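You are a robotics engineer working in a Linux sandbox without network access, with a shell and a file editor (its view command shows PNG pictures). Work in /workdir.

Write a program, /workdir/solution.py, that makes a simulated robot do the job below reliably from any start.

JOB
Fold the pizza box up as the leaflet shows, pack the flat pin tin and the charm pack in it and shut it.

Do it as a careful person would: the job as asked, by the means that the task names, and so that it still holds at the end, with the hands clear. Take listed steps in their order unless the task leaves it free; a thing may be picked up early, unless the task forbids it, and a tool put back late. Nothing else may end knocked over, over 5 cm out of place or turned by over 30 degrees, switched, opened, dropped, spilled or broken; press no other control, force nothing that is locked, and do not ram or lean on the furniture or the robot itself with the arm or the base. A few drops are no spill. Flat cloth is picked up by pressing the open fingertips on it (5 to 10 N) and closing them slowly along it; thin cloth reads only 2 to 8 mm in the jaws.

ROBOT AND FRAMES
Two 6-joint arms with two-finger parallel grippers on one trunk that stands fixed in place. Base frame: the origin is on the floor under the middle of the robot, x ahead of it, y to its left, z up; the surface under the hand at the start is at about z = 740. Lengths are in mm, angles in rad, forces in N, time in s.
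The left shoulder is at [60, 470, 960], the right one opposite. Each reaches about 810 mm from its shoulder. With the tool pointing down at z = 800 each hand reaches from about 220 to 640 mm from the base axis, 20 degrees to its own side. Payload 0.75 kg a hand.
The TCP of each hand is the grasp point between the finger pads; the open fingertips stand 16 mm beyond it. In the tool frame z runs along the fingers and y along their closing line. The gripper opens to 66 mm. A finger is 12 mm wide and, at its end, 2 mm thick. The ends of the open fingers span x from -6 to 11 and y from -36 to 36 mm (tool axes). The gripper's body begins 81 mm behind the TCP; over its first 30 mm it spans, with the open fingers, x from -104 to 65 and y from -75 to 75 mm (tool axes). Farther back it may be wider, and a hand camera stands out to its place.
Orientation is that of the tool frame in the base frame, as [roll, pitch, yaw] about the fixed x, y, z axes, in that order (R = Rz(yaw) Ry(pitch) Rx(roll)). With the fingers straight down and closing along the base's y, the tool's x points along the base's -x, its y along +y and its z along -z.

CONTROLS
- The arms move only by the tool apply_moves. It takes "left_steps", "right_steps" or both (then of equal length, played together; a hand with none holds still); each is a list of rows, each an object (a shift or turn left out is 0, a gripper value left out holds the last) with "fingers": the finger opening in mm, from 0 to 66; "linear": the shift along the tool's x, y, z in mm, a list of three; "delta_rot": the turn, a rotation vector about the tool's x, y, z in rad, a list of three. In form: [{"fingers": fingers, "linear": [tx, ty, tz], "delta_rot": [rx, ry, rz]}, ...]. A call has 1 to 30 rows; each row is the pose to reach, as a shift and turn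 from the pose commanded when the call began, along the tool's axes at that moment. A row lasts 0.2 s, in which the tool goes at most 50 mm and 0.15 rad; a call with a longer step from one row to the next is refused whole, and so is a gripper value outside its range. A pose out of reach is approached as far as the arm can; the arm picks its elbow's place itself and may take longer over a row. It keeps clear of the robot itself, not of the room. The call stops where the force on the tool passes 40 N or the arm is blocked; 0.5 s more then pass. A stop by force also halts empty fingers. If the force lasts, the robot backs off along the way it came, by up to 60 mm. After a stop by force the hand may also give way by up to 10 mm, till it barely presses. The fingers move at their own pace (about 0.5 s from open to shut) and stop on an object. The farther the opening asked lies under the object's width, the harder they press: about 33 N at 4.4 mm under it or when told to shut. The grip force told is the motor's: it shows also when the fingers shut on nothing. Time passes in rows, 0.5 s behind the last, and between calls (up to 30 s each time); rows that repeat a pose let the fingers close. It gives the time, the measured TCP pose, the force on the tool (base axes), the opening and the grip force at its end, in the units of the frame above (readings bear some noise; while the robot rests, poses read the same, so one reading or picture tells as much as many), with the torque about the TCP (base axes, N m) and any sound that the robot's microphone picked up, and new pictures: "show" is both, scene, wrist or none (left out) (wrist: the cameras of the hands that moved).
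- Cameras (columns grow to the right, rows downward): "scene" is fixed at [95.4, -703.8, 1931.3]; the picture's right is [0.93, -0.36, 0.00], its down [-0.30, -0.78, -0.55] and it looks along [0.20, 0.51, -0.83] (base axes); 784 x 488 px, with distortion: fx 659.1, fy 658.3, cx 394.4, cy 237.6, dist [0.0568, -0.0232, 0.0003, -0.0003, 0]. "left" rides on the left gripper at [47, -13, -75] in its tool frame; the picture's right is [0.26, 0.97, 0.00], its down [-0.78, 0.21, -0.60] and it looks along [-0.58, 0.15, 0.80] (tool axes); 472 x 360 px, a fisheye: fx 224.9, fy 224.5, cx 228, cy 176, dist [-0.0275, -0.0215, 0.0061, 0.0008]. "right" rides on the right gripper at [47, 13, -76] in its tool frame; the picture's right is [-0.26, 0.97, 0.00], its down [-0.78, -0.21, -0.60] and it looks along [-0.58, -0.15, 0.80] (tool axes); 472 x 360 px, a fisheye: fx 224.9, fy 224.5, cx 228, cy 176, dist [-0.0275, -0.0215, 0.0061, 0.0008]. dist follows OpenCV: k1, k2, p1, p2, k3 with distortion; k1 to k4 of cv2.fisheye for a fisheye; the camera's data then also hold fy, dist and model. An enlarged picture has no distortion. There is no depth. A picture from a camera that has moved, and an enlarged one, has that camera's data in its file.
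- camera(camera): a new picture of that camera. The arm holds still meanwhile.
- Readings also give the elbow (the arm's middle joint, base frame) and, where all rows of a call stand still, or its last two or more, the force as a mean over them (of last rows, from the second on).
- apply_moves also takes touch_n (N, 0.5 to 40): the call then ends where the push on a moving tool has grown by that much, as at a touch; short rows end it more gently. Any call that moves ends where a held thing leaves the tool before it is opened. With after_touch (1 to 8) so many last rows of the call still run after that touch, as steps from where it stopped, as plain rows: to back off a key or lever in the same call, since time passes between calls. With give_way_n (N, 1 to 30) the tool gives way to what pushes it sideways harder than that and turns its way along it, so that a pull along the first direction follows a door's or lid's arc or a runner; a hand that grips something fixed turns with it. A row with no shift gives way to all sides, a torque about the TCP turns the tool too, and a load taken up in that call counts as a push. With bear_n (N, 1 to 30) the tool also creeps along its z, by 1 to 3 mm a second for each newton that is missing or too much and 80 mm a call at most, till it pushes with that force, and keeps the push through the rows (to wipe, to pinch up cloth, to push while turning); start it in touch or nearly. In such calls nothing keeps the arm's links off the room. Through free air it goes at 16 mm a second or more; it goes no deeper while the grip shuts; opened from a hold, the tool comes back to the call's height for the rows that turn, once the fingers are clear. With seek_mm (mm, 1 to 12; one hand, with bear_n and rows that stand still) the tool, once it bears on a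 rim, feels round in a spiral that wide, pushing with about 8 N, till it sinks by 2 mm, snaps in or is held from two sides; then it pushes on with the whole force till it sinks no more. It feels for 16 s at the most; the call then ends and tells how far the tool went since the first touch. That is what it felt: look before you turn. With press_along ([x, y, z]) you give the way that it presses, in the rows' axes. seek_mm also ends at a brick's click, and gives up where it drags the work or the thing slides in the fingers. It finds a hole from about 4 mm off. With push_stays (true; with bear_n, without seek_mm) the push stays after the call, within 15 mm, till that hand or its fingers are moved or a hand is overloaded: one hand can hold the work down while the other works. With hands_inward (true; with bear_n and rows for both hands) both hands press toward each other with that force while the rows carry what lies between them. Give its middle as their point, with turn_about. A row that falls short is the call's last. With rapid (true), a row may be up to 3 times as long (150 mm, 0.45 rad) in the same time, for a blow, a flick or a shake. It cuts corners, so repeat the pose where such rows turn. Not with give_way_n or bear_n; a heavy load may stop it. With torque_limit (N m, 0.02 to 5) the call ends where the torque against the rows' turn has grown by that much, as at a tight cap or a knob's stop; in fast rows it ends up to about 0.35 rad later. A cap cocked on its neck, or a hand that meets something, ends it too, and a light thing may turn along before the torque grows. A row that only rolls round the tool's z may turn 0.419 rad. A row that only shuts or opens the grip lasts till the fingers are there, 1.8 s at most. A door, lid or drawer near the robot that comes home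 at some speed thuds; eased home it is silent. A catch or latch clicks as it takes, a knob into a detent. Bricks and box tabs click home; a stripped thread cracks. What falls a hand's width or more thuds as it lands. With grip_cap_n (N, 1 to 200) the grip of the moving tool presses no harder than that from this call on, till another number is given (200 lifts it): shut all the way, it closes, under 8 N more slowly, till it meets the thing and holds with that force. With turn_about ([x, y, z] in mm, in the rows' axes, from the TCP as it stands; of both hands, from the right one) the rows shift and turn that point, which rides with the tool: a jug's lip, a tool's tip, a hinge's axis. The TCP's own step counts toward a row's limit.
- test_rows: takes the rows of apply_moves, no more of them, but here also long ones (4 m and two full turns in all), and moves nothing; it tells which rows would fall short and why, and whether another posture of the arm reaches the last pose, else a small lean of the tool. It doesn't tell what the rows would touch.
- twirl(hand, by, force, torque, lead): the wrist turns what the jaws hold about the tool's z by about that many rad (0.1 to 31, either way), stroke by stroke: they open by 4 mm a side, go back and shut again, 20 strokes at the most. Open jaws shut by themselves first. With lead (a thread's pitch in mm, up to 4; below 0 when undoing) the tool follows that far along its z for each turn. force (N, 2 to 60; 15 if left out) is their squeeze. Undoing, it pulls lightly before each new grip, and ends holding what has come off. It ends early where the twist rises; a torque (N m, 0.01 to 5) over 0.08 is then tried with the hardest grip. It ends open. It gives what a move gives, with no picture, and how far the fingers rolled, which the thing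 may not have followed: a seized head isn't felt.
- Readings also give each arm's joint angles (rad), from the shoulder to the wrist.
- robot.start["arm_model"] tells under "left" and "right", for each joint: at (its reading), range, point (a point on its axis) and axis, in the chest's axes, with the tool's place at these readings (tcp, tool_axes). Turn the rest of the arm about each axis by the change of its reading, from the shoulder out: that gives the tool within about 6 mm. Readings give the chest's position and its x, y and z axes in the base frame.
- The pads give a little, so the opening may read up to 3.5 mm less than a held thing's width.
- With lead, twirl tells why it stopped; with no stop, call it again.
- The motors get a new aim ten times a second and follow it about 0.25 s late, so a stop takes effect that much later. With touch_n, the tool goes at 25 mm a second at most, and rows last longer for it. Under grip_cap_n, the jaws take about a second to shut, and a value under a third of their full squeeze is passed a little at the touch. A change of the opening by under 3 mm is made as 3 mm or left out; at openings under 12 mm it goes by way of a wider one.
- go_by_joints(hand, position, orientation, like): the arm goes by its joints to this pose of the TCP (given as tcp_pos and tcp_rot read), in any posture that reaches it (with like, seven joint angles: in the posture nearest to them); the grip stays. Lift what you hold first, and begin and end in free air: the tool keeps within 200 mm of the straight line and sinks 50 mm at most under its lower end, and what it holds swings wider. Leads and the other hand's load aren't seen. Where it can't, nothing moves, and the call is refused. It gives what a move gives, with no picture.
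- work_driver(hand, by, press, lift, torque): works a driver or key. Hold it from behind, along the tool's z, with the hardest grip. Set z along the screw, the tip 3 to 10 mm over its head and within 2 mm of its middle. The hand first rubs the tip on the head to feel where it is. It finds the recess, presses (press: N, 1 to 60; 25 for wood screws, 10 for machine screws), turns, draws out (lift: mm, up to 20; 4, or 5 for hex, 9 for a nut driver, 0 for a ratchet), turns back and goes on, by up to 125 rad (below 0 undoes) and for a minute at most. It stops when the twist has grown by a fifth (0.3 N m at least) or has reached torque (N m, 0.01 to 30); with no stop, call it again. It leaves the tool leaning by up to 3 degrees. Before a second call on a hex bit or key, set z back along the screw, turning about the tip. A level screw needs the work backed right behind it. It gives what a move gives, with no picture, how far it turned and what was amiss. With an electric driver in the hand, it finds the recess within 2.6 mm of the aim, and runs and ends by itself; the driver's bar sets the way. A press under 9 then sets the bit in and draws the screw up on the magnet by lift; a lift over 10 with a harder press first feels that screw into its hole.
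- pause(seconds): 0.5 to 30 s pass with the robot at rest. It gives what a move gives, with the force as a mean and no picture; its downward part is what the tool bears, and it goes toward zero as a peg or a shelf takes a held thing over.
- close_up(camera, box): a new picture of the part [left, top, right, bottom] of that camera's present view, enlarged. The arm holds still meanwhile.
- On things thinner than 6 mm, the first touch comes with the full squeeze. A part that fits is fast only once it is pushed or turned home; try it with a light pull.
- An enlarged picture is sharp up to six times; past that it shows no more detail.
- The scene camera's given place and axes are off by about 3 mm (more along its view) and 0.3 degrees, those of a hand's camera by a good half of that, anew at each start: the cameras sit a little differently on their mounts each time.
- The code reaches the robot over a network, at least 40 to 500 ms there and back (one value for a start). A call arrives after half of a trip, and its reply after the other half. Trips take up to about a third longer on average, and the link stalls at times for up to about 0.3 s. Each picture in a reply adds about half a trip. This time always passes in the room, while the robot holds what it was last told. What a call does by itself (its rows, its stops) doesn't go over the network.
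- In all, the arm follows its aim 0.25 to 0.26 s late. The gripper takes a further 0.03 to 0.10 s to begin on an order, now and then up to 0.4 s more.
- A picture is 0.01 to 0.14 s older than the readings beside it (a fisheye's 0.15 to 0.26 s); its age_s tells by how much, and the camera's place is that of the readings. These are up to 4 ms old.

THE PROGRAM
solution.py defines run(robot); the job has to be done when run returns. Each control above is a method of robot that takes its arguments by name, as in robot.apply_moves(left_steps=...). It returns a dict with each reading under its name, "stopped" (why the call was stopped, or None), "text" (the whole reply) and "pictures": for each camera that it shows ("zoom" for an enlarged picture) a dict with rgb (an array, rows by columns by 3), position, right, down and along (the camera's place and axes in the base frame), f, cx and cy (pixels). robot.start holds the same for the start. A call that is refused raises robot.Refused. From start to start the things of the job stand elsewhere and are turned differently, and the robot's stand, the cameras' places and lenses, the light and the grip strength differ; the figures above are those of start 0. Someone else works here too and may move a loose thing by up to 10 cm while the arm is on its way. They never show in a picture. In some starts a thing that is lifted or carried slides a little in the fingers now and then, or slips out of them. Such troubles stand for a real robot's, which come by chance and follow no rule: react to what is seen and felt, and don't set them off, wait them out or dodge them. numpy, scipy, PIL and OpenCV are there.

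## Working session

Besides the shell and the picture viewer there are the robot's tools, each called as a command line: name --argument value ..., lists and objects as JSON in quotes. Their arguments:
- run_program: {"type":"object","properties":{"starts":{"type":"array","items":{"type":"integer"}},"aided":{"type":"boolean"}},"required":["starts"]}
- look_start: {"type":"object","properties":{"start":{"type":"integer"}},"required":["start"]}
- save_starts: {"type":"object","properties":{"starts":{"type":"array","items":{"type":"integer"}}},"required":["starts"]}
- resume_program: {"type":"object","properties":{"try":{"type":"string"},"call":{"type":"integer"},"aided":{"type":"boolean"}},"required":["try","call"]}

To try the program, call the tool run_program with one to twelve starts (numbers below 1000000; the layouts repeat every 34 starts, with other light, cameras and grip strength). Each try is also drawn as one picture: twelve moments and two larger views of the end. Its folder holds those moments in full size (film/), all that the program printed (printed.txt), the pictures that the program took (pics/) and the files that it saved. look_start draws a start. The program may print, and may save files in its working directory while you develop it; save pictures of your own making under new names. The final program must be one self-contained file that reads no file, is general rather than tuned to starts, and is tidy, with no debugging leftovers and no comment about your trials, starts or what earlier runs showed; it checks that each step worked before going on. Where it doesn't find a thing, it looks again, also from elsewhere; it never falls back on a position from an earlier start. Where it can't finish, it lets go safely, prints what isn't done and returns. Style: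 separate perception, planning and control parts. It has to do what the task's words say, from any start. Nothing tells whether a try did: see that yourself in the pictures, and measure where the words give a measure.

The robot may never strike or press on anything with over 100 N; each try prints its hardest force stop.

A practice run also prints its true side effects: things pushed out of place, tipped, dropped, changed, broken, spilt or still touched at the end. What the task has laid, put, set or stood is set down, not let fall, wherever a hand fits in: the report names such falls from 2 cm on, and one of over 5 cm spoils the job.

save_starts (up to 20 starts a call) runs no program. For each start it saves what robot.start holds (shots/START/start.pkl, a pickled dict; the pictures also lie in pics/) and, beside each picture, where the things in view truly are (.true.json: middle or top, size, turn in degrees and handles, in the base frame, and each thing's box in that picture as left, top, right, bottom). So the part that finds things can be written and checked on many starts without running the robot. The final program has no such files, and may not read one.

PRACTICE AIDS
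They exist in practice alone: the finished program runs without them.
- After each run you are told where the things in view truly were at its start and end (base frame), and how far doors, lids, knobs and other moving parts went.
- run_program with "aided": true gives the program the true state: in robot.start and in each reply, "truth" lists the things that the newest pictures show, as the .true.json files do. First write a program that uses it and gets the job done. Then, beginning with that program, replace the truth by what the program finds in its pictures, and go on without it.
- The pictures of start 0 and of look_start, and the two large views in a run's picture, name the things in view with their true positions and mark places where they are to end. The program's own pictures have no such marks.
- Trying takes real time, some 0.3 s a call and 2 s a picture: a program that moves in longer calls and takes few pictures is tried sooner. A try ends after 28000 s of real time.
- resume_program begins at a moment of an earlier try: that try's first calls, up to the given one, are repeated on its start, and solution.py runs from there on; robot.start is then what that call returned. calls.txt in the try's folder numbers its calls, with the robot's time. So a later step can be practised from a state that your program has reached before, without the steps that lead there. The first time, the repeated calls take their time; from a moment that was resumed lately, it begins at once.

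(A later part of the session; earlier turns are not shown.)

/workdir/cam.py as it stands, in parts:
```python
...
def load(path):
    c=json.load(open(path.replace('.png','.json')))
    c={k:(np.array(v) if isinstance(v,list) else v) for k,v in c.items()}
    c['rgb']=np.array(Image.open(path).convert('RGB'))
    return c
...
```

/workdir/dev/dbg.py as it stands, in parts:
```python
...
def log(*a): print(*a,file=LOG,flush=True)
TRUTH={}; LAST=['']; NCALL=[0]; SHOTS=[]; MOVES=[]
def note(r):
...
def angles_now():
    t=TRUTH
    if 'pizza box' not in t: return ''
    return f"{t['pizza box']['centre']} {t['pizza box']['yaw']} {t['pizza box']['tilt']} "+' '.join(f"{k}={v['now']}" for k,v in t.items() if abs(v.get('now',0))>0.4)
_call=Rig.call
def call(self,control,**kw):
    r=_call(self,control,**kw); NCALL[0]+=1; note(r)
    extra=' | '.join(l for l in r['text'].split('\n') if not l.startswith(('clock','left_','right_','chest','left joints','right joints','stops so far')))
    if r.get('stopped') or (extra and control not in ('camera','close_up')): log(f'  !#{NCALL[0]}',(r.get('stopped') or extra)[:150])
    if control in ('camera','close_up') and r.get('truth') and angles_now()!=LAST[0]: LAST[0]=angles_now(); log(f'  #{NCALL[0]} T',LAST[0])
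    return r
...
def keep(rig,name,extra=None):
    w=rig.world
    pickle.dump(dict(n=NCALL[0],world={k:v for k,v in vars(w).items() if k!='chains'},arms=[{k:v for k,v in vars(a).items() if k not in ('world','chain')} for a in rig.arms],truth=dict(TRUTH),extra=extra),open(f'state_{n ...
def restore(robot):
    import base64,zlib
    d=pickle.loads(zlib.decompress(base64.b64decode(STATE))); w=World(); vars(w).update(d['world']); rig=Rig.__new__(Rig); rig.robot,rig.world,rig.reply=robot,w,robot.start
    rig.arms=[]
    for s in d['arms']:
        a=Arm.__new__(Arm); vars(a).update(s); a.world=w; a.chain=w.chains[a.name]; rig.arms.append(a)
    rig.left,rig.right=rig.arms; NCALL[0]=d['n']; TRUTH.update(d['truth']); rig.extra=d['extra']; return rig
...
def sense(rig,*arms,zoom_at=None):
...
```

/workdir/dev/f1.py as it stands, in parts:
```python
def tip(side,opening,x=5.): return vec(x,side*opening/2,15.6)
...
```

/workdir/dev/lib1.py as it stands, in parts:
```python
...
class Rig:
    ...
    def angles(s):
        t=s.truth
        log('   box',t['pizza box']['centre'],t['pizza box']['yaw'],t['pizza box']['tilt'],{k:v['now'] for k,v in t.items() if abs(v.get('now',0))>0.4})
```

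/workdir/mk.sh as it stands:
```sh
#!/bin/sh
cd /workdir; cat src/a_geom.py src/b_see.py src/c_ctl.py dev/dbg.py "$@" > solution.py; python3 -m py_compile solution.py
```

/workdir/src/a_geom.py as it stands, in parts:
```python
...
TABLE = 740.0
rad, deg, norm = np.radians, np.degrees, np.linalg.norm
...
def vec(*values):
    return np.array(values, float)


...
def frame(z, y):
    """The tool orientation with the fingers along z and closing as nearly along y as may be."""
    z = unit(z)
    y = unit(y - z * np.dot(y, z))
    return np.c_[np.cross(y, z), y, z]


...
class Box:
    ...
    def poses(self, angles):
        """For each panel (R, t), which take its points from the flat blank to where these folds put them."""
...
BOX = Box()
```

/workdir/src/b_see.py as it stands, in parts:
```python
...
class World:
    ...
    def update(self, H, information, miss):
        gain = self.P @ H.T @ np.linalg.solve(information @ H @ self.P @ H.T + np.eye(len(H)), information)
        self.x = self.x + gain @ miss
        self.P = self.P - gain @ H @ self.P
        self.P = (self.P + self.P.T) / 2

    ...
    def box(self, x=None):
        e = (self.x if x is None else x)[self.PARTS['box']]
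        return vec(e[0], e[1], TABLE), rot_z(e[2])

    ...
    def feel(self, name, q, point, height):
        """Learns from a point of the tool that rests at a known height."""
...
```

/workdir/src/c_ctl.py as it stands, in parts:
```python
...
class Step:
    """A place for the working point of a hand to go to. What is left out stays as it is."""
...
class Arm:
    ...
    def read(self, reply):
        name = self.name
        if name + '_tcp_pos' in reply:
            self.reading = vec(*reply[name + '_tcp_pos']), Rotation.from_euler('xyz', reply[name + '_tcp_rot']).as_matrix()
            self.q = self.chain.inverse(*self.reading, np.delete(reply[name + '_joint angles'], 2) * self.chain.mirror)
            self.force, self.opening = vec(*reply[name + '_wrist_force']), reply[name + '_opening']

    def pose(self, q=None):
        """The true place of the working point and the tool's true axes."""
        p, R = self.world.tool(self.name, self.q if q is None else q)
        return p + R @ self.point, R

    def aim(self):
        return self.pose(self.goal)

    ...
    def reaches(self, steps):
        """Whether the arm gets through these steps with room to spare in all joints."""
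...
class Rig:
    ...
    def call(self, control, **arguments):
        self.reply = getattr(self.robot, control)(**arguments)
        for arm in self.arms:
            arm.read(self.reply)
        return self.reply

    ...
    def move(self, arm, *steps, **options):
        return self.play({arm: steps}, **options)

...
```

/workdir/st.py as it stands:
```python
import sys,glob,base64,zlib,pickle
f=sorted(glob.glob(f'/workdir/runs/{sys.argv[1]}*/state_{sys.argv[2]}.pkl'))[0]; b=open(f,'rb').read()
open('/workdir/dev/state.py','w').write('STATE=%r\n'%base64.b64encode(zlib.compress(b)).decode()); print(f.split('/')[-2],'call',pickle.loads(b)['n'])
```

View /workdir/start0/pics/000_scene.png

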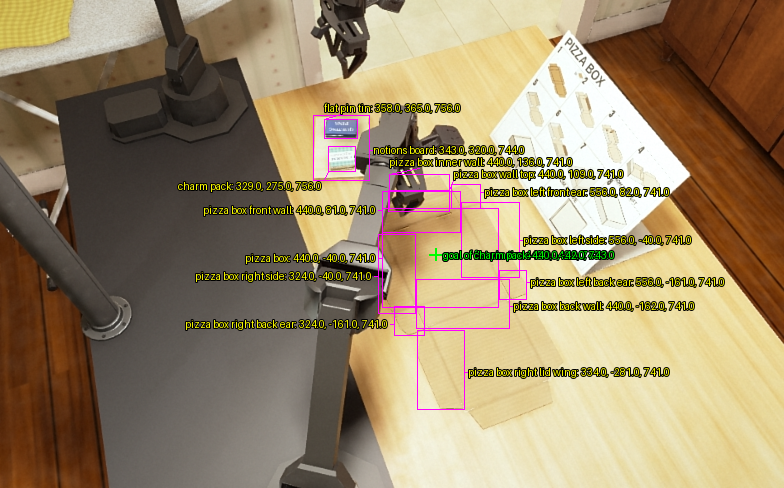

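```bash
cd /workdir && ls runs | tail -8; ls runs/029_start22 runs/029_start22/pics | tail -70; tail -30 runs/029_start22/log.txt; cat mont.py
```

```text
022_start22
023_start22
024_start22
025_start22
026_start22
027_start22
028_start22
029_start22
runs/029_start22:
calls.txt
film
film.png
log.txt
moves.pkl
pics
printed.txt
shots.pkl
solution.py
state_sides.pkl

runs/029_start22/pics:
032_right.json
032_right.png
037_right.json
037_right.png
040_scene.json
040_scene.png
041_right.json
041_right.png
047_right.json
047_right.png
051_scene.json
051_scene.png
052_right.json
052_right.png
058_right.json
058_right.png
061_scene.json
061_scene.png
062_right.json
062_right.png
067_scene.json
067_scene.png
068_right.json
068_right.png
075_right.json
075_right.png
078_scene.json
078_scene.png
079_right.json
079_right.png
084_right.json
084_right.png
087_scene.json
087_scene.png
088_right.json
088_right.png
093_right.json
093_right.png
096_scene.json
096_scene.png
097_right.json
097_right.png
102_right.json
102_right.png
104_scene.json
104_scene.png
105_right.json
105_right.png
110_right.json
110_right.png
113_scene.json
113_scene.png
114_right.json
114_right.png
  grasp 2.5
  #54 T [408.0, -93.0, 741.0] 179.0 0 left front ear=-3.4 left side=136.2 left back ear=-3.4
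  #56 T [402.0, -94.0, 742.0] 180.0 0 left front ear=-1.0 left side=75.1 left back ear=-1.0
-- side- from 0 to 33 d 14 tilt 23 g 61 lean 0
#58 r press aim [-77.5 -50.    3. ] err [ 0.  -0.9  1. ] rot [-0.   0.1  0.3] F [ 5.   2.2 29.2] o 65.1
#60 r fold aim [-77.5 -50.    3. ] err [ 0.1 -1.2 -2.5] rot [-0.4  0.   0.4] F [-16.3 -10.3  24.6] o 47.5
  grasp 0.0
  #61 T [406.0, -94.0, 741.0] 180.0 0 right side=5.1 left front ear=-1.0 left side=74.9 left back ear=-1.0
  #63 T [407.0, -94.0, 741.0] 180.0 0 right side=5.1 left front ear=-1.0 left side=74.9 left back ear=-1.0
-- side- from 5 to 68 d 14 tilt 47 g 55 lean 0
#65 r press aim [-77.5 -50.    3. ] err [-0.8 -1.3 -0.1] rot [-0.   0.  -0.1] F [ 4.4  4.5 28.2] o 65.2
  !#67 stopped in row 21 (right hand): the held thing left the tool; the commanded pose is now the measured one
#67 r fold aim [-80.1 -50.9   0.7] err [0. 0. 0.] rot [0. 0. 0.] F [1.3 1.3 2.5] o 46.4
  grasp 0.0
  #68 T [417.0, -93.0, 741.0] 180.0 0 right side=25.1 left front ear=-0.9 left side=74.5 left back ear=-1.0
  #71 T [416.0, -93.0, 742.0] 180.0 0 right side=25.1 left front ear=-0.9 left side=74.5 left back ear=-1.0
-- side- from 25 to 88 d 17 tilt 46 g 48 lean 0
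#73 r press aim [-75. -50.   3.] err [ 0.7  0.  -0.3] rot [ 0.2 -0.1  0.1] F [-7.2 -9.  18.6] o 65.2
#75 r fold aim [-75. -50.   3.] err [-0.9 -1.5 -0.9] rot [-0.   0.2  0.6] F [-12.   -9.2  25.6] o 43.0
  grasp 4.2
  #76 T [416.0, -93.0, 741.0] 180.0 0 right side=88.9 left front ear=-0.9 left side=74.5 left back ear=-1.0
  #78 T [419.0, -92.0, 741.0] 180.0 0 right side=45.5 left front ear=-0.9 left side=74.5 left back ear=-1.0
-- side- from 46 to 133 d 26 tilt 48 g 22 lean 0
#80 r press aim [-65.3 -50.    3. ] err [2.2 1.1 0. ] rot [ 0.2 -0.2  0.2] F [-2.5 -0.3 20.6] o 65.5
  !#82 stopped in row 30 (right hand): the held thing left the tool; the commanded pose is now the measured one
#82 r fold aim [-68.6 -51.    1.7] err [0. 0. 0.] rot [0. 0. 0.] F [2.8 1.9 4. ] o 16.1
  grasp 0.8
  #83 T [418.0, -92.0, 741.0] 180.0 0 right side=134.7 right back ear=-1.9 right front ear=-1.9 left front ear=-0.9 left side=74.5 left back ear=-1.0
  #86 T [426.0, -92.0, 742.0] 180.0 0 right side=73.8 right back ear=-1.3 right front ear=-1.3 left front ear=-0.9 left side=74.4 left back ear=-1.0
== state sides at call 87
import sys,glob
from PIL import Image,ImageDraw
run=sorted(glob.glob('runs/'+sys.argv[1]+'*'))[0]; pat=sys.argv[2] if len(sys.argv)>2 else '*'
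fs=sorted(f for p in pat.split(',') for f in glob.glob(f'{run}/pics/{p}.png'))
cols=int(sys.argv[3]) if len(sys.argv)>3 else 4; w=int(sys.argv[4]) if len(sys.argv)>4 else 472; h=int(w*.7)
W=Image.new('RGB',(w*cols,h*((len(fs)+cols-1)//cols)))
for i,f in enumerate(fs):
    im=Image.open(f).convert('RGB'); s=min(w/im.width,h/im.height); im=im.resize((int(im.width*s),int(im.height*s)),Image.LANCZOS); ImageDraw.Draw(im).text((3,3),f.split('/')[-1][:-4],fill=(255,0,0)); W.paste(im,(w*(i%cols),h*(i//cols)))
W.save('m0.png')
```

```bash
cd /workdir && python3 mont.py 029 '113_scene,114_right,079_right,105_right' 2 700; python3 - <<'E'
import json
d=json.load(open('shots/0/pics/000_scene.true.json')) if __import__('os').path.exists('shots/0/pics/000_scene.true.json') else None
import glob
print(glob.glob('shots/0/*'),glob.glob('shots/0/pics/*'))
E
```

```text
['shots/0/start.pkl', 'shots/0/pics'] ['shots/0/pics/000_scene.png', 'shots/0/pics/000_left.json', 'shots/0/pics/000_left.png', 'shots/0/pics/000_scene.json', 'shots/0/pics/000_scene.true.json', 'shots/0/pics/000_right.true.json', 'shots/0/pics/000_right.png', 'shots/0/pics/000_left.true.json', 'shots/0/pics/000_right.json']
```

View /workdir/m0.png

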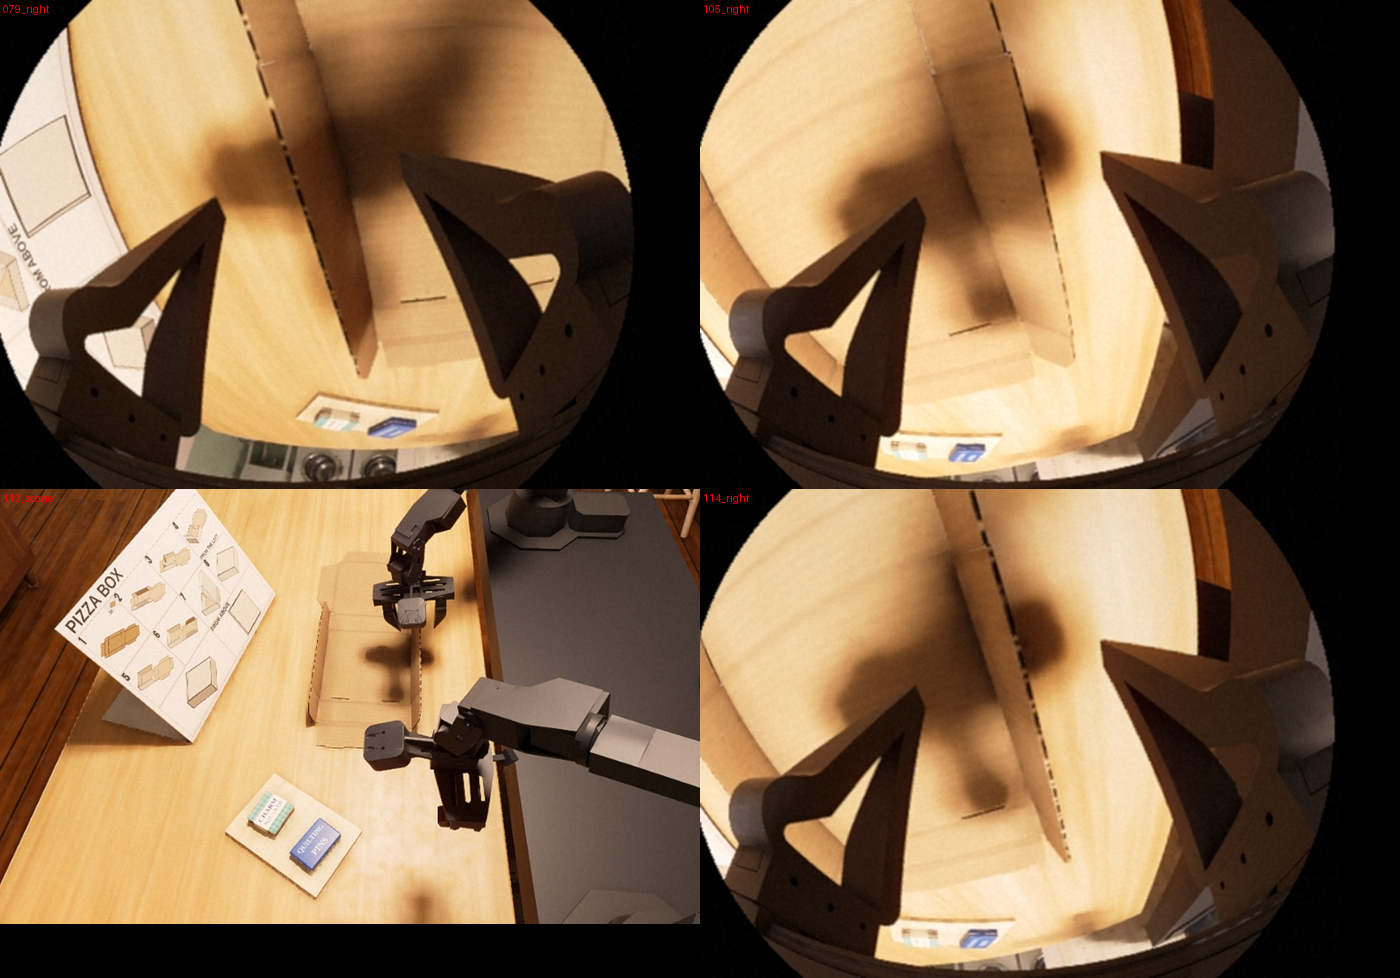

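```bash
cd /workdir && python3 - <<'E'
import json
d=json.load(open('shots/0/pics/000_scene.true.json'))
for x in (d if isinstance(d,list) else d.get('things',d)): print(x)
E
cat runs/029_start22/printed.txt | head -30; cat runs/029_start22/calls.txt | tail -5
```

```text
{'name': 'pizza box', 'centre': [440.0, -40.0, 741.0], 'size': [183.0, 193.0, 3.0], 'yaw': 180.0, 'tilt': 0, 'foot_top_z': [740.0, 743.0], 'box': [382, 208, 498, 307]}
{'name': 'flat pin tin', 'centre': [358.0, 365.0, 756.0], 'size': [75.0, 48.0, 16.0], 'yaw': 158.0, 'tilt': 0, 'foot_top_z': [748.0, 764.0], 'box': [324, 119, 357, 138]}
{'name': 'pizza box inside', 'top': [440.0, -42.0, 743.0], 'size': [156.0, 156.0], 'yaw': 180.0}
{'name': 'charm pack', 'centre': [329.0, 275.0, 756.0], 'size': [57.0, 57.0, 16.0], 'yaw': 167.0, 'tilt': 0, 'foot_top_z': [748.0, 764.0], 'box': [328, 146, 355, 171]}
{'name': 'pizza box right side', 'centre': [324.0, -40.0, 741.0], 'moves': 'turns', 'axis': [0.0, 1.0, 0.0], 'pivot': [348.0, -40.0, 741.0], 'now': 0.0, 'shut_open': [90.0, 0.0], 'box': [378, 234, 415, 313]}
{'name': 'pizza box right front ear', 'centre': [324.0, 82.0, 741.0], 'handles': [[328.0, 105.0, 741.0]], 'moves': 'turns', 'axis': [1.0, 0.0, 0.0], 'pivot': [323.0, 53.0, 741.0], 'now': -0.0, 'shut_open': [90.0, 0.0]}
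{'name': 'pizza box right back ear', 'centre': [324.0, -161.0, 741.0], 'handles': [[328.0, -182.0, 741.0]], 'moves': 'turns', 'axis': [-1.0, 0.0, 0.0], 'pivot': [323.0, -134.0, 741.0], 'now': 0.0, 'shut_open': [90.0, 0.0], 'box': [394, 306, 424, 335]}
{'name': 'pizza box front wall', 'centre': [440.0, 81.0, 741.0], 'moves': 'turns', 'axis': [1.0, 0.0, 0.0], 'pivot': [440.0, 56.0, 741.0], 'now': -0.0, 'shut_open': [90.0, 0.0], 'box': [382, 191, 460, 232]}
{'name': 'pizza box back wall', 'centre': [440.0, -162.0, 741.0], 'moves': 'turns', 'axis': [-1.0, 0.0, 0.0], 'pivot': [440.0, -137.0, 741.0], 'now': -0.0, 'shut_open': [90.0, 0.0], 'box': [416, 279, 509, 328]}
{'name': 'pizza box wall top', 'centre': [440.0, 109.0, 741.0], 'moves': 'turns', 'axis': [1.0, 0.0, 0.0], 'pivot': [440.0, 105.0, 741.0], 'now': -0.0, 'shut_open': [90.0, 0.0], 'box': [388, 190, 449, 211]}
{'name': 'pizza box inner wall', 'centre': [440.0, 136.0, 741.0], 'handles': [[440.0, 152.0, 741.0]], 'moves': 'turns', 'axis': [1.0, 0.0, 0.0], 'pivot': [440.0, 112.0, 741.0], 'now': 0.0, 'shut_open': [90.0, 0.0], 'box': [389, 174, 449, 208]}
{'name': 'pizza box left side', 'centre': [556.0, -40.0, 741.0], 'moves': 'turns', 'axis': [0.0, -1.0, 0.0], 'pivot': [531.0, -40.0, 741.0], 'now': 0.0, 'shut_open': [90.0, 0.0], 'box': [461, 202, 519, 277]}
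{'name': 'pizza box left front ear', 'centre': [556.0, 82.0, 741.0], 'handles': [[546.0, 105.0, 741.0]], 'moves': 'turns', 'axis': [1.0, 0.0, 0.0], 'pivot': [557.0, 53.0, 741.0], 'now': -0.0, 'shut_open': [90.0, 0.0], 'box': [451, 184, 480, 208]}
{'name': 'notions board', 'centre': [343.0, 320.0, 744.0], 'size': [130.0, 190.0, 8.0], 'yaw': 162.0, 'tilt': 0, 'foot_top_z': [740.0, 748.0], 'box': [313, 115, 369, 180]}
{'name': 'pizza box left back ear', 'centre': [556.0, -161.0, 741.0], 'handles': [[546.0, -182.0, 741.0]], 'moves': 'turns', 'axis': [-1.0, 0.0, 0.0], 'pivot': [557.0, -134.0, 741.0], 'now': 0.0, 'shut_open': [90.0, 0.0], 'box': [499, 270, 526, 299]}
{'name': 'pizza box right lid wing', 'centre': [334.0, -281.0, 741.0], 'handles': [[320.0, -292.0, 741.0]], 'moves': 'turns', 'axis': [0.0, 1.0, 0.0], 'pivot': [353.0, -278.0, 741.0], 'now': 0.0, 'shut_open': [90.0, 0.0], 'box': [417, 330, 464, 409]}
83 194.8 s camera
84 196.1 s go_by_joints
85 201.1 s apply_moves
86 201.4 s camera
87 202.0 s camera
```

```bash
cd /workdir && cat > dev/f3.py <<'E'
def fingers_frame(B,closing,tilt,lean_,toward):
    """closing: box direction from the inner to the outer finger; tilt: top toward closing; lean: top toward `toward`."""
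    c=closing*np.cos(rad(tilt))-Z*np.sin(rad(tilt)); up=closing*np.sin(rad(tilt))+Z*np.cos(rad(tilt))
    R=frame(-(up*np.cos(rad(lean_))+toward*np.sin(rad(lean_))),c); flip=1 if R[:,0]@toward>0 else -1
    return B@R*(flip,flip,1),flip
def hold(rig,arm,spot,N=18,lean_=30):
    o,B=rig.world.box(); toward=Y if arm is rig.left else -Y
    R,_=fingers_frame(B,X,0,lean_,toward); p=o+B@vec(*spot,3)
    ok=rig.move(arm,Step(p+90*Z+B@toward*30,R,point=vec(10,0,15.6),fingers=44),Step(p+10*Z,pace=20),Step(p+2*Z,pace=4),Step(p,pace=4),Step(push=-N*Z),tag='hold')
    rig.world.feel(arm.name,arm.q,arm.point,TABLE+3)
def release(rig,arm,away):
    p=arm.aim()[0]; rig.move(arm,Step(push=0*Z),Step(p+15*Z,pace=8),Step(p+80*Z,pace=25),Step(p+110*Z+away))
def ear(rig,arm,s,e):
    o,B=rig.world.box()
    for lean_ in (20,25,30,35,40):
        R,flip=fingers_frame(B,s*X,0,lean_,e*Y)
        def step(u,v,g,z=26,**k): return Step(o+B@vec(s*u,e*v,z),R,point=tip(-flip,g),fingers=g,**k)
        arc=[(100,126,66),(75,119,66),(60,103,66),(55,85,64),(58,68,52),(68,61,36),(80,58,21),(88,58,11)]
        go=[step(126,126,66,85),step(126,126,66,pace=15)]+[step(*p,pace=8) for p in arc]; go[-1].wait=2
        back=[step(*p,pace=10) for p in arc[-2:1:-1]]+[step(62,108,66,85,pace=20)]
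        if arm.reaches(go+back): break
    log('-- ear',s,e,'lean',lean_)
    rig.move(arm,*go[:2],tag='by',grip_cap_n=12); rig.move(arm,*go[2:6],tag='mid'); rig.call('camera',camera=arm.name)
    rig.move(arm,*go[6:],tag='shut'); rig.call('camera',camera=arm.name)
    rig.move(arm,*back)
E
cat > dev/e14.py <<'E'
def run(robot):
    rig=restore(robot); L,R=rig.arms; w=rig.world; o,B=w.box()
    rig.move(R,Step(R.aim()[0]+vec(40,-120,50)))
    hold(rig,L,(0,120))
    for s in (1,-1): ear(rig,R,s,-1); sense(rig,R,L)
    release(rig,L,vec(0,80,0)); hold(rig,R,(0,-75))
    for s in (1,-1): ear(rig,L,s,1); sense(rig,L,R)
    keep(rig,'ears')
E
python3 st.py 029 sides; ./mk.sh dev/state.py dev/f1.py dev/f3.py dev/e14.py
```

```text
029_start22 call 87
```

resume_program --try "029_start22" --call 87 --aided true

```text
start 22: the program ran to its end; ended at 278 s after 41 calls; force stops 1, the hardest at 40 N; side effects: swap box is still touched; swap box right back ear is still touched; picture: runs/030_start22/film.png
truly, at the start (base frame, mm): pizza box middle [440.0, -40.0, 741.0], turned -180.0 degrees; flat pin tin middle [493.0, 300.0, 756.0], turned -125.0 degrees; pizza box inside top [440.0, -42.0, 743.0], turned -180.0 degrees; charm pack middle [574.0, 252.0, 756.0], turned -116.0 degrees; pizza box inner wall middle [440.0, 136.0, 741.0], turned to 0.0 degrees (shut 90.0, open 0.0); notions board middle [533.0, 276.0, 744.0], turned -121.0 degrees; pizza box wall top middle [440.0, 109.0, 741.0], turned to -0.0 degrees (shut 90.0, open 0.0); pizza box right side middle [324.0, -40.0, 741.0], turned to 0.0 degrees (shut 90.0, open 0.0); pizza box right back ear middle [324.0, -161.0, 741.0], turned to 0.0 degrees (shut 90.0, open 0.0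); pizza box front wall middle [440.0, 81.0, 741.0], turned to -0.0 degrees (shut 90.0, open 0.0); pizza box back wall middle [440.0, -162.0, 741.0], turned to -0.0 degrees (shut 90.0, open 0.0); pizza box right front ear middle [324.0, 82.0, 741.0], turned to -0.0 degrees (shut 90.0, open 0.0); pizza box left front ear middle [556.0, 82.0, 741.0], turned to -0.0 degrees (shut 90.0, open 0.0); pizza box right lid wing middle [334.0, -281.0, 741.0], turned to 0.0 degrees (shut 90.0, open 0.0); pizza box lid middle [440.0, -278.0, 741.0], turned to 0.0 degrees (shut 90.0, open 0.0); pizza box left side middle [556.0, -40.0, 741.0], turned to 0.0 degrees (shut 90.0, open 0.0)
truly, at the end (base frame, mm): pizza box middle [337.0, 3.0, 741.0], turned 130.0 degrees; flat pin tin middle [493.0, 300.0, 756.0], turned -125.0 degrees; pizza box inside top [336.0, 2.0, 743.0], turned 130.0 degrees; charm pack middle [574.0, 252.0, 756.0], turned -116.0 degrees; pizza box back wall middle [244.0, -75.0, 741.0], turned to 0.0 degrees (shut 90.0, open 0.0); pizza box right front ear middle [359.0, 120.0, 776.0], turned to 92.8 degrees (shut 90.0, open 0.0); pizza box right back ear middle [190.0, -3.0, 770.0], turned to 30.5 degrees (shut 90.0, open 0.0); pizza box left back ear middle [303.0, -145.0, 767.0], turned to 12.4 degrees (shut 90.0, open 0.0); pizza box right side middle [271.0, 82.0, 764.0], turned to 63.6 degrees (shut 90.0, open 0.0); pizza box left side middle [399.0, -72.0, 765.0], turned to 75.0 degrees (shut 90.0, open 0.0); pizza box front wall middle [430.0, 81.0, 742.0], turned to 0.2 degrees (shut 90.0, open 0.0); pizza box wall top middle [452.0, 98.0, 742.0], turned to 1.3 degrees (shut 90.0, open 0.0); pizza box inner wall middle [473.0, 116.0, 743.0],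 turned to 1.1 degrees (shut 90.0, open 0.0); pizza box lid middle [154.0, -149.0, 741.0], turned to -0.0 degrees (shut 90.0, open 0.0); pizza box left lid wing middle [220.0, -233.0, 742.0], turned to 0.1 degrees (shut 90.0, open 0.0); pizza box left front ear middle [494.0, 5.0, 765.0], turned to -1.4 degrees (shut 90.0, open 0.0)
truly, parts that move: pizza box inner wall turns from 90 (shut) to 0 (open) degrees: 0 at the start, 0 to 1.2 on the way, 1.1 at the end; pizza box wall top turns from 90 (shut) to 0 (open) degrees: -0 at the start, -0 to 4.2 on the way, 1.3 at the end; pizza box right side turns from 90 (shut) to 0 (open) degrees: 0 at the start, 0 to 134.7 on the way, 63.6 at the end; pizza box right back ear turns from 90 (shut) to 0 (open) degrees: 0 at the start, -2.1 to 59.4 on the way, 30.5 at the end; pizza box front wall turns from 90 (shut) to 0 (open) degrees: -0 at the start, -5.6 to 2.2 on the way, 0.2 at the end; pizza box back wall turns from 90 (shut) to 0 (open) degrees: -0 at the start, -9.5 to 0.5 on the way, 0 at the end; pizza box right front ear turns from 90 (shut) to 0 (open) degrees: -0 at the start, -2.1 to 172 on the way, 92.8 at the end; pizza box left front ear turns from 90 (shut) to 0 (open) degrees: -0 at the start, -3.4 to -0 on the way, -1.4 at the end
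```

```bash
cd /workdir; cut -c1-220 runs/030_start22/log.txt; python3 mont.py 030 '*' 5 380
```

```text
#89 l hold aim [ -0. 120.   3.] err [ 3.6 -2.2 -0.5] rot [-0.2 -0.3 -0. ] F [-4.5  6.5 16.6] o 43.8
-- ear 1 -1 lean 20
#90 r by aim [ 126. -126.   26.] err [-0.1 -0.9 -0.6] rot [-0.1 -0.2  0.1] F [4.6 2.3 3.3] o 66.0
#91 r mid aim [ 55. -85.  26.] err [ 20.6 -24.1   5.2] rot [-0.4 -2.2 -1.2] F [ -4.  -18.7   7.5] o 64.0
  #92 T [426.0, -94.0, 745.0] 179.0 2 right side=73.8 right back ear=-1.3 front wall=1.8 back wall=-9.2 right front ear=-1.3 left front ear=-1.6 lid=7.4 left side=119.8 left back ear=18.5
#93 r shut aim [ 88. -58.  26.] err [ 19.9 -32.8   4.7] rot [-1.4 -1.3 -1.1] F [ -6.8 -21.5  12.7] o 12.8
  #94 T [444.0, -85.0, 744.0] -174.0 1 right side=73.8 right back ear=-1.3 front wall=1.4 back wall=-7.0 right front ear=-1.3 left front ear=-1.4 lid=5.6 left side=115.0 left back ear=17.7
  #96 T [407.0, -90.0, 756.0] 173.0 6 wall top=4.1 right side=73.6 right back ear=-1.3 front wall=2.1 back wall=-4.3 right front ear=-1.3 left front ear=-1.6 lid=-1.4 left side=109.2 left back ear=4.5
  #97 T [407.0, -90.0, 756.0] 173.0 6 wall top=4.2 right side=73.6 right back ear=-1.3 front wall=2.2 back wall=-4.3 right front ear=-1.3 left front ear=-1.6 lid=-1.4 left side=109.2 left back ear=4.5
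-- ear -1 -1 lean 20
  !#99 stopped in row 2 (right hand): the force on the tool passed its limit at 40 N (the readings are from after the stop); the commanded pose is now the me
#99 r by aim [143.7 -99.3  52.1] err [0. 0. 0.] rot [0. 0. 0.] F [-15.9  -6.5   1.8] o 66.0
#101 r mid aim [-55. -85.  26.] err [7.6 3.2 6.6] rot [ 0.9 -0.8 -0.4] F [-8.  -8.5  2.7] o 65.8
  #102 T [312.0, -6.0, 742.0] 132.0 0 inner wall=1.1 wall top=1.0 right side=81.6 right back ear=46.7 right front ear=-1.2 left front ear=-1.2 left side=89.8 left back ear=14.1
#103 r shut aim [-88. -58.  26.] err [8.4 3.3 6.1] rot [ 0.8 -0.8 -0.5] F [ 7.4  4.1 -6.7] o 15.3
  #104 T [330.0, 17.0, 742.0] 133.0 0 inner wall=1.1 wall top=1.0 right side=75.0 right back ear=29.5 right front ear=-1.2 left front ear=-1.8 left side=84.0 left back ear=23.8
  #106 T [331.0, 20.0, 741.0] 133.0 0 inner wall=1.1 wall top=1.0 right side=74.0 right back ear=28.7 right front ear=-1.2 left front ear=-1.5 left side=75.2 left back ear=12.5
#110 r hold aim [  0. -75.   3.] err [ 5.1  6.7 -0.3] rot [ 0.  -0.3 -0.2] F [-2.7 -6.2  7.3] o 44.2
-- ear 1 1 lean 40
  !#111 left hand out of reach, approached as far as the arm can: row 7 (row 7: joint 2 at its end (1 is at the shoulder); short by 6.0 mm and 0.07 rad)
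#111 l by aim [ 56.7 106.5 110.1] err [0. 0. 0.] rot [0. 0. 0.] F [-7.8  5.8  2.2] o 66.0
  !#112 left hand out of reach, approached as far as the arm can: row 8 (row 8: joint 2 at its end (1 is at the shoulder); short by 7.0 mm and 0.017 rad)
#112 l mid aim [ 52.1 106.9  65.7] err [0. 0. 0.] rot [0. 0. 0.] F [-10.   6.   0.] o 66.0
  #113 T [331.0, 19.0, 741.0] 133.0 0 inner wall=1.1 wall top=1.0 right side=74.0 right back ear=28.7 right front ear=-1.2 left front ear=-1.5 left side=75.2 left back ear=12.5
  !#114 left hand out of reach, approached as far as the arm can: row 4 (row 4: joint 2 at its end (1 is at the shoulder); short by 7.0 mm and 0.017 rad)
#114 l shut aim [81.5 94.8 66.6] err [0. 0. 0.] rot [0. 0. 0.] F [ 5.5 -3.9  2.2] o 51.4
  !#116 left hand out of reach, approached as far as the arm can: row 2 (row 2: joint 2 at its end (1 is at the shoulder); short by 9.0 mm and 0.017 rad)
-- ear -1 1 lean 20
#120 l by aim [-126.  126.   26.] err [ 2.2 -2.   6. ] rot [-1.  -0.7  0.1] F [ 2.3 -1.7  4.7] o 66.0
#121 l mid aim [-55.  85.  26.] err [ 3.1 27.4  8.7] rot [ 0.1 -1.3  3.5] F [-0.7 26.3 10.7] o 63.9
  #122 T [338.0, 2.0, 742.0] 129.0 0 inner wall=1.1 wall top=1.6 right side=93.4 right back ear=28.7 front wall=-2.2 back wall=0.5 right front ear=59.4 left front ear=-1.4 left side=75.0 left back ear=12.4
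#123 l shut aim [-88.  58.  26.] err [ 4.9 -1.8  8.6] rot [-1.5 -1.2 -0.1] F [ 4.5 -5.4  0.1] o 13.3
  #124 T [337.0, 3.0, 741.0] 130.0 0 inner wall=1.1 wall top=1.3 right side=63.5 right back ear=30.6 right front ear=172.0 left front ear=-1.4 left side=75.0 left back ear=12.4
  #126 T [337.0, 3.0, 741.0] 130.0 0 inner wall=1.1 wall top=1.3 right side=63.6 right back ear=30.5 right front ear=92.8 left front ear=-1.4 left side=75.0 left back ear=12.4
== state ears at call 128
```

View /workdir/m0.png

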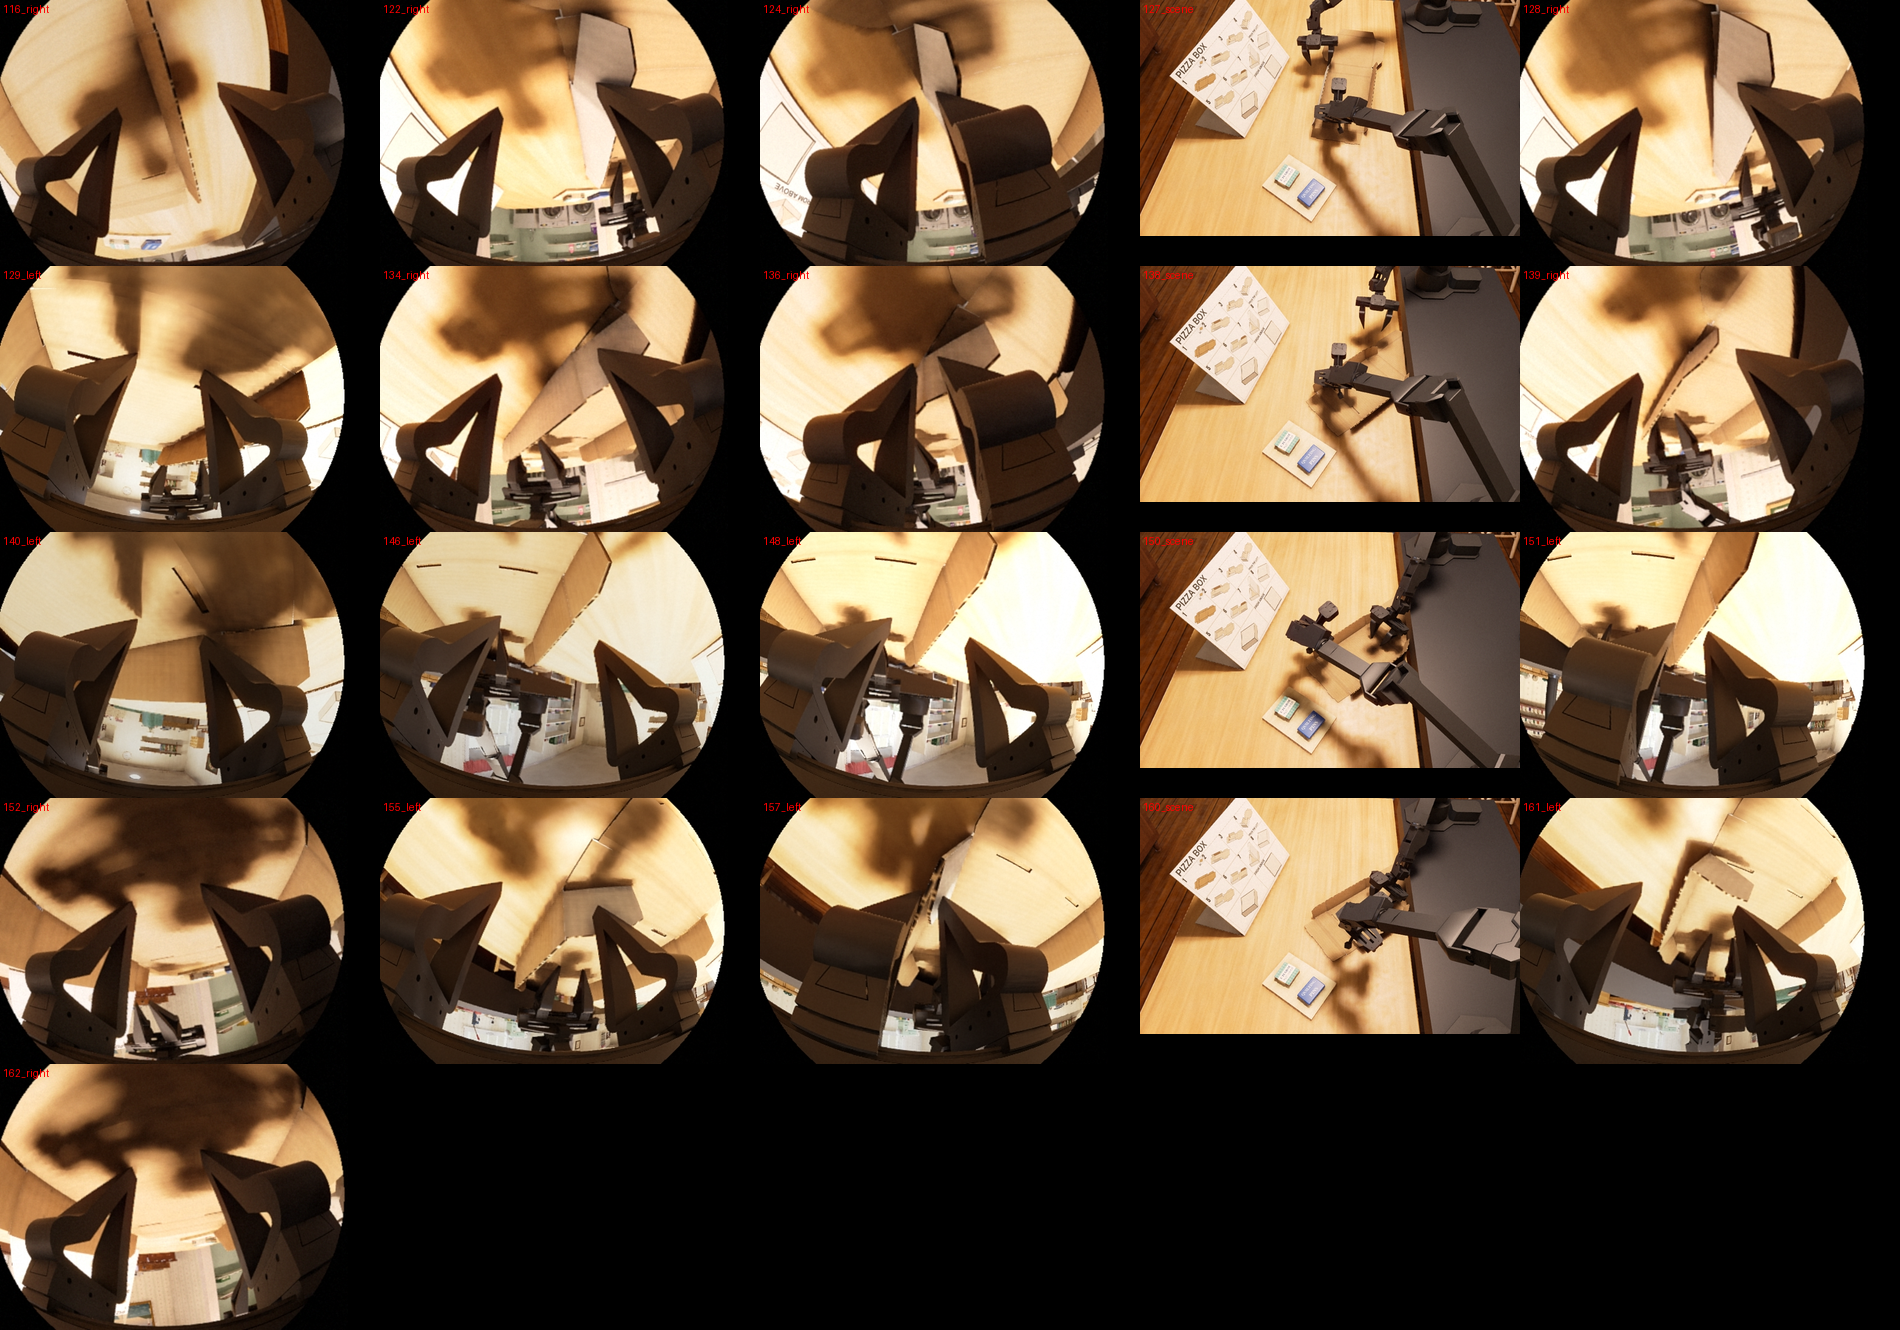

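```bash
cd /workdir && python3 - <<'E'
s=open('dev/f3.py').read()
s=s[:s.index('def ear(')]+'''def ear(rig,arm,s,e,target=170):
    w=rig.world; o,B=w.box(); mark='+' if s>0 else '-'; name=('front' if e>0 else 'back')+' ear'+mark; wall=w.angles['side'+mark]
    a0=deg(w.angles.get(name,0))
    for lean_,tilt0 in ((30,16),(30,10),(35,6),(40,3),(45,0)):
        def step(a,up=0,**k):
            P,t=BOX.poses({'side'+mark:wall,name:rad(a)})[name]; p=P@vec(s*104,e*(93.5+38),0)+t-s*X*np.interp(a,(85,100),(0,2.4))
            g=np.interp(a,(95,125),(66,0)); R,flip=fingers_frame(B,s*X,np.interp(a,(50,100,150),(tilt0,0,-12)),lean_,e*Y)
            return Step(o+B@p+up*Z,R,point=tip(flip,g,0),fingers=g,**k)
        come=[step(a0-35,70),step(a0-35,pace=15)]; go=[step(a,pace=8) for a in np.linspace(a0-20,target,20)]; go[-1].wait=2
        back=[step(a,pace=10) for a in np.linspace(target,80,8)]; back.append(Step(back[-1].at+70*Z+B@Y*e*20,pace=20))
        if arm.reaches(come+go+back): break
    log('-- ear',s,e,'lean',lean_,tilt0)
    assert rig.move(arm,*come,tag='by')
    for part in (go[:6],go[6:11],go[11:16],go[16:]):
        assert rig.move(arm,*part,tag='go'); rig.call('camera',camera=arm.name); assert norm(arm.pose()[0]-arm.aim()[0])<12
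    assert rig.move(arm,*back)
'''
open('dev/f3.py','w').write(s)
s=open('dev/dbg.py').read()
s=s.replace("""' '.join(f"{k}={v['now']}" for k,v in t.items() if abs(v.get('now',0))>0.4)""","""' '.join(f"{k}={v['now']}" for k,v in t.items() if abs(v.get('now',0))>1.9).replace('left ','+').replace('right ','-')""")
s=s.replace("""if control in ('camera','close_up') and r.get('truth') and angles_now()!=LAST[0]: LAST[0]=angles_now(); log(f'  #{NCALL[0]} T',LAST[0])""",
"""if control in ('camera','close_up') and r.get('truth'):
        t=TRUTH['pizza box']; now={'box':f"{t['centre']} {t['yaw']} {t['tilt']}"}
        now.update({k.replace('left ','+').replace('right ','-'):v['now'] for k,v in TRUTH.items() if 'now' in v})
        d={k:v for k,v in now.items() if (v!=SEEN.get(k) if k=='box' else abs(v-SEEN.get(k,0))>1.5)}; SEEN.update(d)
        if d: log(f'  #{NCALL[0]} T',' '.join(f'{k}={v}' for k,v in d.items()))""").replace("TRUTH={};","TRUTH={}; SEEN={};")
open('dev/dbg.py','w').write(s)
E
./mk.sh dev/state.py dev/f1.py dev/f3.py dev/e14.py
```

```text
(no output)
```

resume_program --try "029_start22" --call 87 --aided true

```text
start 22: the program ran to its end; ended at 297 s after 56 calls; force stops 0; side effects: swap box is still touched; picture: runs/031_start22/film.png
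truly, at the start (base frame, mm): pizza box middle [440.0, -40.0, 741.0], turned -180.0 degrees; flat pin tin middle [493.0, 300.0, 756.0], turned -125.0 degrees; pizza box inside top [440.0, -42.0, 743.0], turned -180.0 degrees; charm pack middle [574.0, 252.0, 756.0], turned -116.0 degrees; pizza box inner wall middle [440.0, 136.0, 741.0], turned to 0.0 degrees (shut 90.0, open 0.0); notions board middle [533.0, 276.0, 744.0], turned -121.0 degrees; pizza box wall top middle [440.0, 109.0, 741.0], turned to -0.0 degrees (shut 90.0, open 0.0); pizza box right side middle [324.0, -40.0, 741.0], turned to 0.0 degrees (shut 90.0, open 0.0); pizza box right back ear middle [324.0, -161.0, 741.0], turned to 0.0 degrees (shut 90.0, open 0.0); pizza box front wall middle [440.0, 81.0, 741.0], turned to -0.0 degrees (shut 90.0, open 0.0); pizza box back wall middle [440.0, -162.0, 741.0], turned to -0.0 degrees (shut 90.0, open 0.0); pizza box right front ear middle [324.0, 82.0, 741.0], turned to -0.0 degrees (shut 90.0, open 0.0); pizza box left front ear middle [556.0, 82.0, 741.0], turned to -0.0 degrees (shut 90.0, open 0.0); pizza box right lid wing middle [334.0, -281.0, 741.0], turned to 0.0 degrees (shut 90.0, open 0.0); pizza box lid middle [440.0, -278.0, 741.0], turned to 0.0 degrees (shut 90.0, open 0.0); pizza box left side middle [556.0, -40.0, 741.0], turned to 0.0 degrees (shut 90.0, open 0.0)
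truly, at the end (base frame, mm): pizza box middle [428.0, -94.0, 741.0], turned 179.0 degrees; flat pin tin middle [493.0, 300.0, 756.0], turned -125.0 degrees; pizza box inside top [428.0, -96.0, 743.0], turned 179.0 degrees; charm pack middle [574.0, 252.0, 756.0], turned -116.0 degrees; pizza box back wall middle [426.0, -215.0, 741.0], turned to 0.0 degrees (shut 90.0, open 0.0); pizza box left back ear middle [502.0, -188.0, 775.0], turned to 90.7 degrees (shut 90.0, open 0.0); pizza box right back ear middle [351.0, -187.0, 775.0], turned to 88.8 degrees (shut 90.0, open 0.0); pizza box right front ear middle [354.0, 0.0, 775.0], turned to 91.2 degrees (shut 90.0, open 0.0); pizza box front wall middle [429.0, 27.0, 742.0], turned to 0.0 degrees (shut 90.0, open 0.0); pizza box wall top middle [429.0, 55.0, 742.0], turned to 0.1 degrees (shut 90.0, open 0.0); pizza box inner wall middle [429.0, 83.0, 742.0], turned to -0.0 degrees (shut 90.0, open 0.0); pizza box left side middle [528.0, -95.0, 764.0], turned to 67.7 degrees (shut 90.0, open 0.0); pizza box right side middle [326.0, -93.0, 764.0], turned to 67.1 degrees (shut 90.0, open 0.0); pizza box left front ear middle [502.0, -3.0, 775.0], turned to 93.9 degrees (shut 90.0, open 0.0); pizza box lid middle [425.0, -331.0, 741.0], turned to -0.0 degrees (shut 90.0, open 0.0); pizza box left lid wing middle [531.0, -336.0, 742.0], turned to 0.0 degrees (shut 90.0, open 0.0)
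truly, parts that move: pizza box inner wall turns from 90 (shut) to 0 (open) degrees: 0 at the start, 0 to 0 on the way, -0 at the end; pizza box wall top turns from 90 (shut) to 0 (open) degrees: -0 at the start, -0 to 0.1 on the way, 0.1 at the end; pizza box right side turns from 90 (shut) to 0 (open) degrees: 0 at the start, 0 to 73.8 on the way, 67.1 at the end; pizza box right back ear turns from 90 (shut) to 0 (open) degrees: 0 at the start, -1.3 to 163.8 on the way, 88.8 at the end; pizza box front wall turns from 90 (shut) to 0 (open) degrees: -0 at the start, -0 to 0.3 on the way, 0 at the end; pizza box back wall turns from 90 (shut) to 0 (open) degrees: -0 at the start, -0.5 to -0 on the way, 0 at the end; pizza box right front ear turns from 90 (shut) to 0 (open) degrees: -0 at the start, -1.3 to 168.2 on the way, 91.2 at the end; pizza box left front ear turns from 90 (shut) to 0 (open) degrees: -0 at the start, -0.9 to 172 on the way, 93.9 at the end
```

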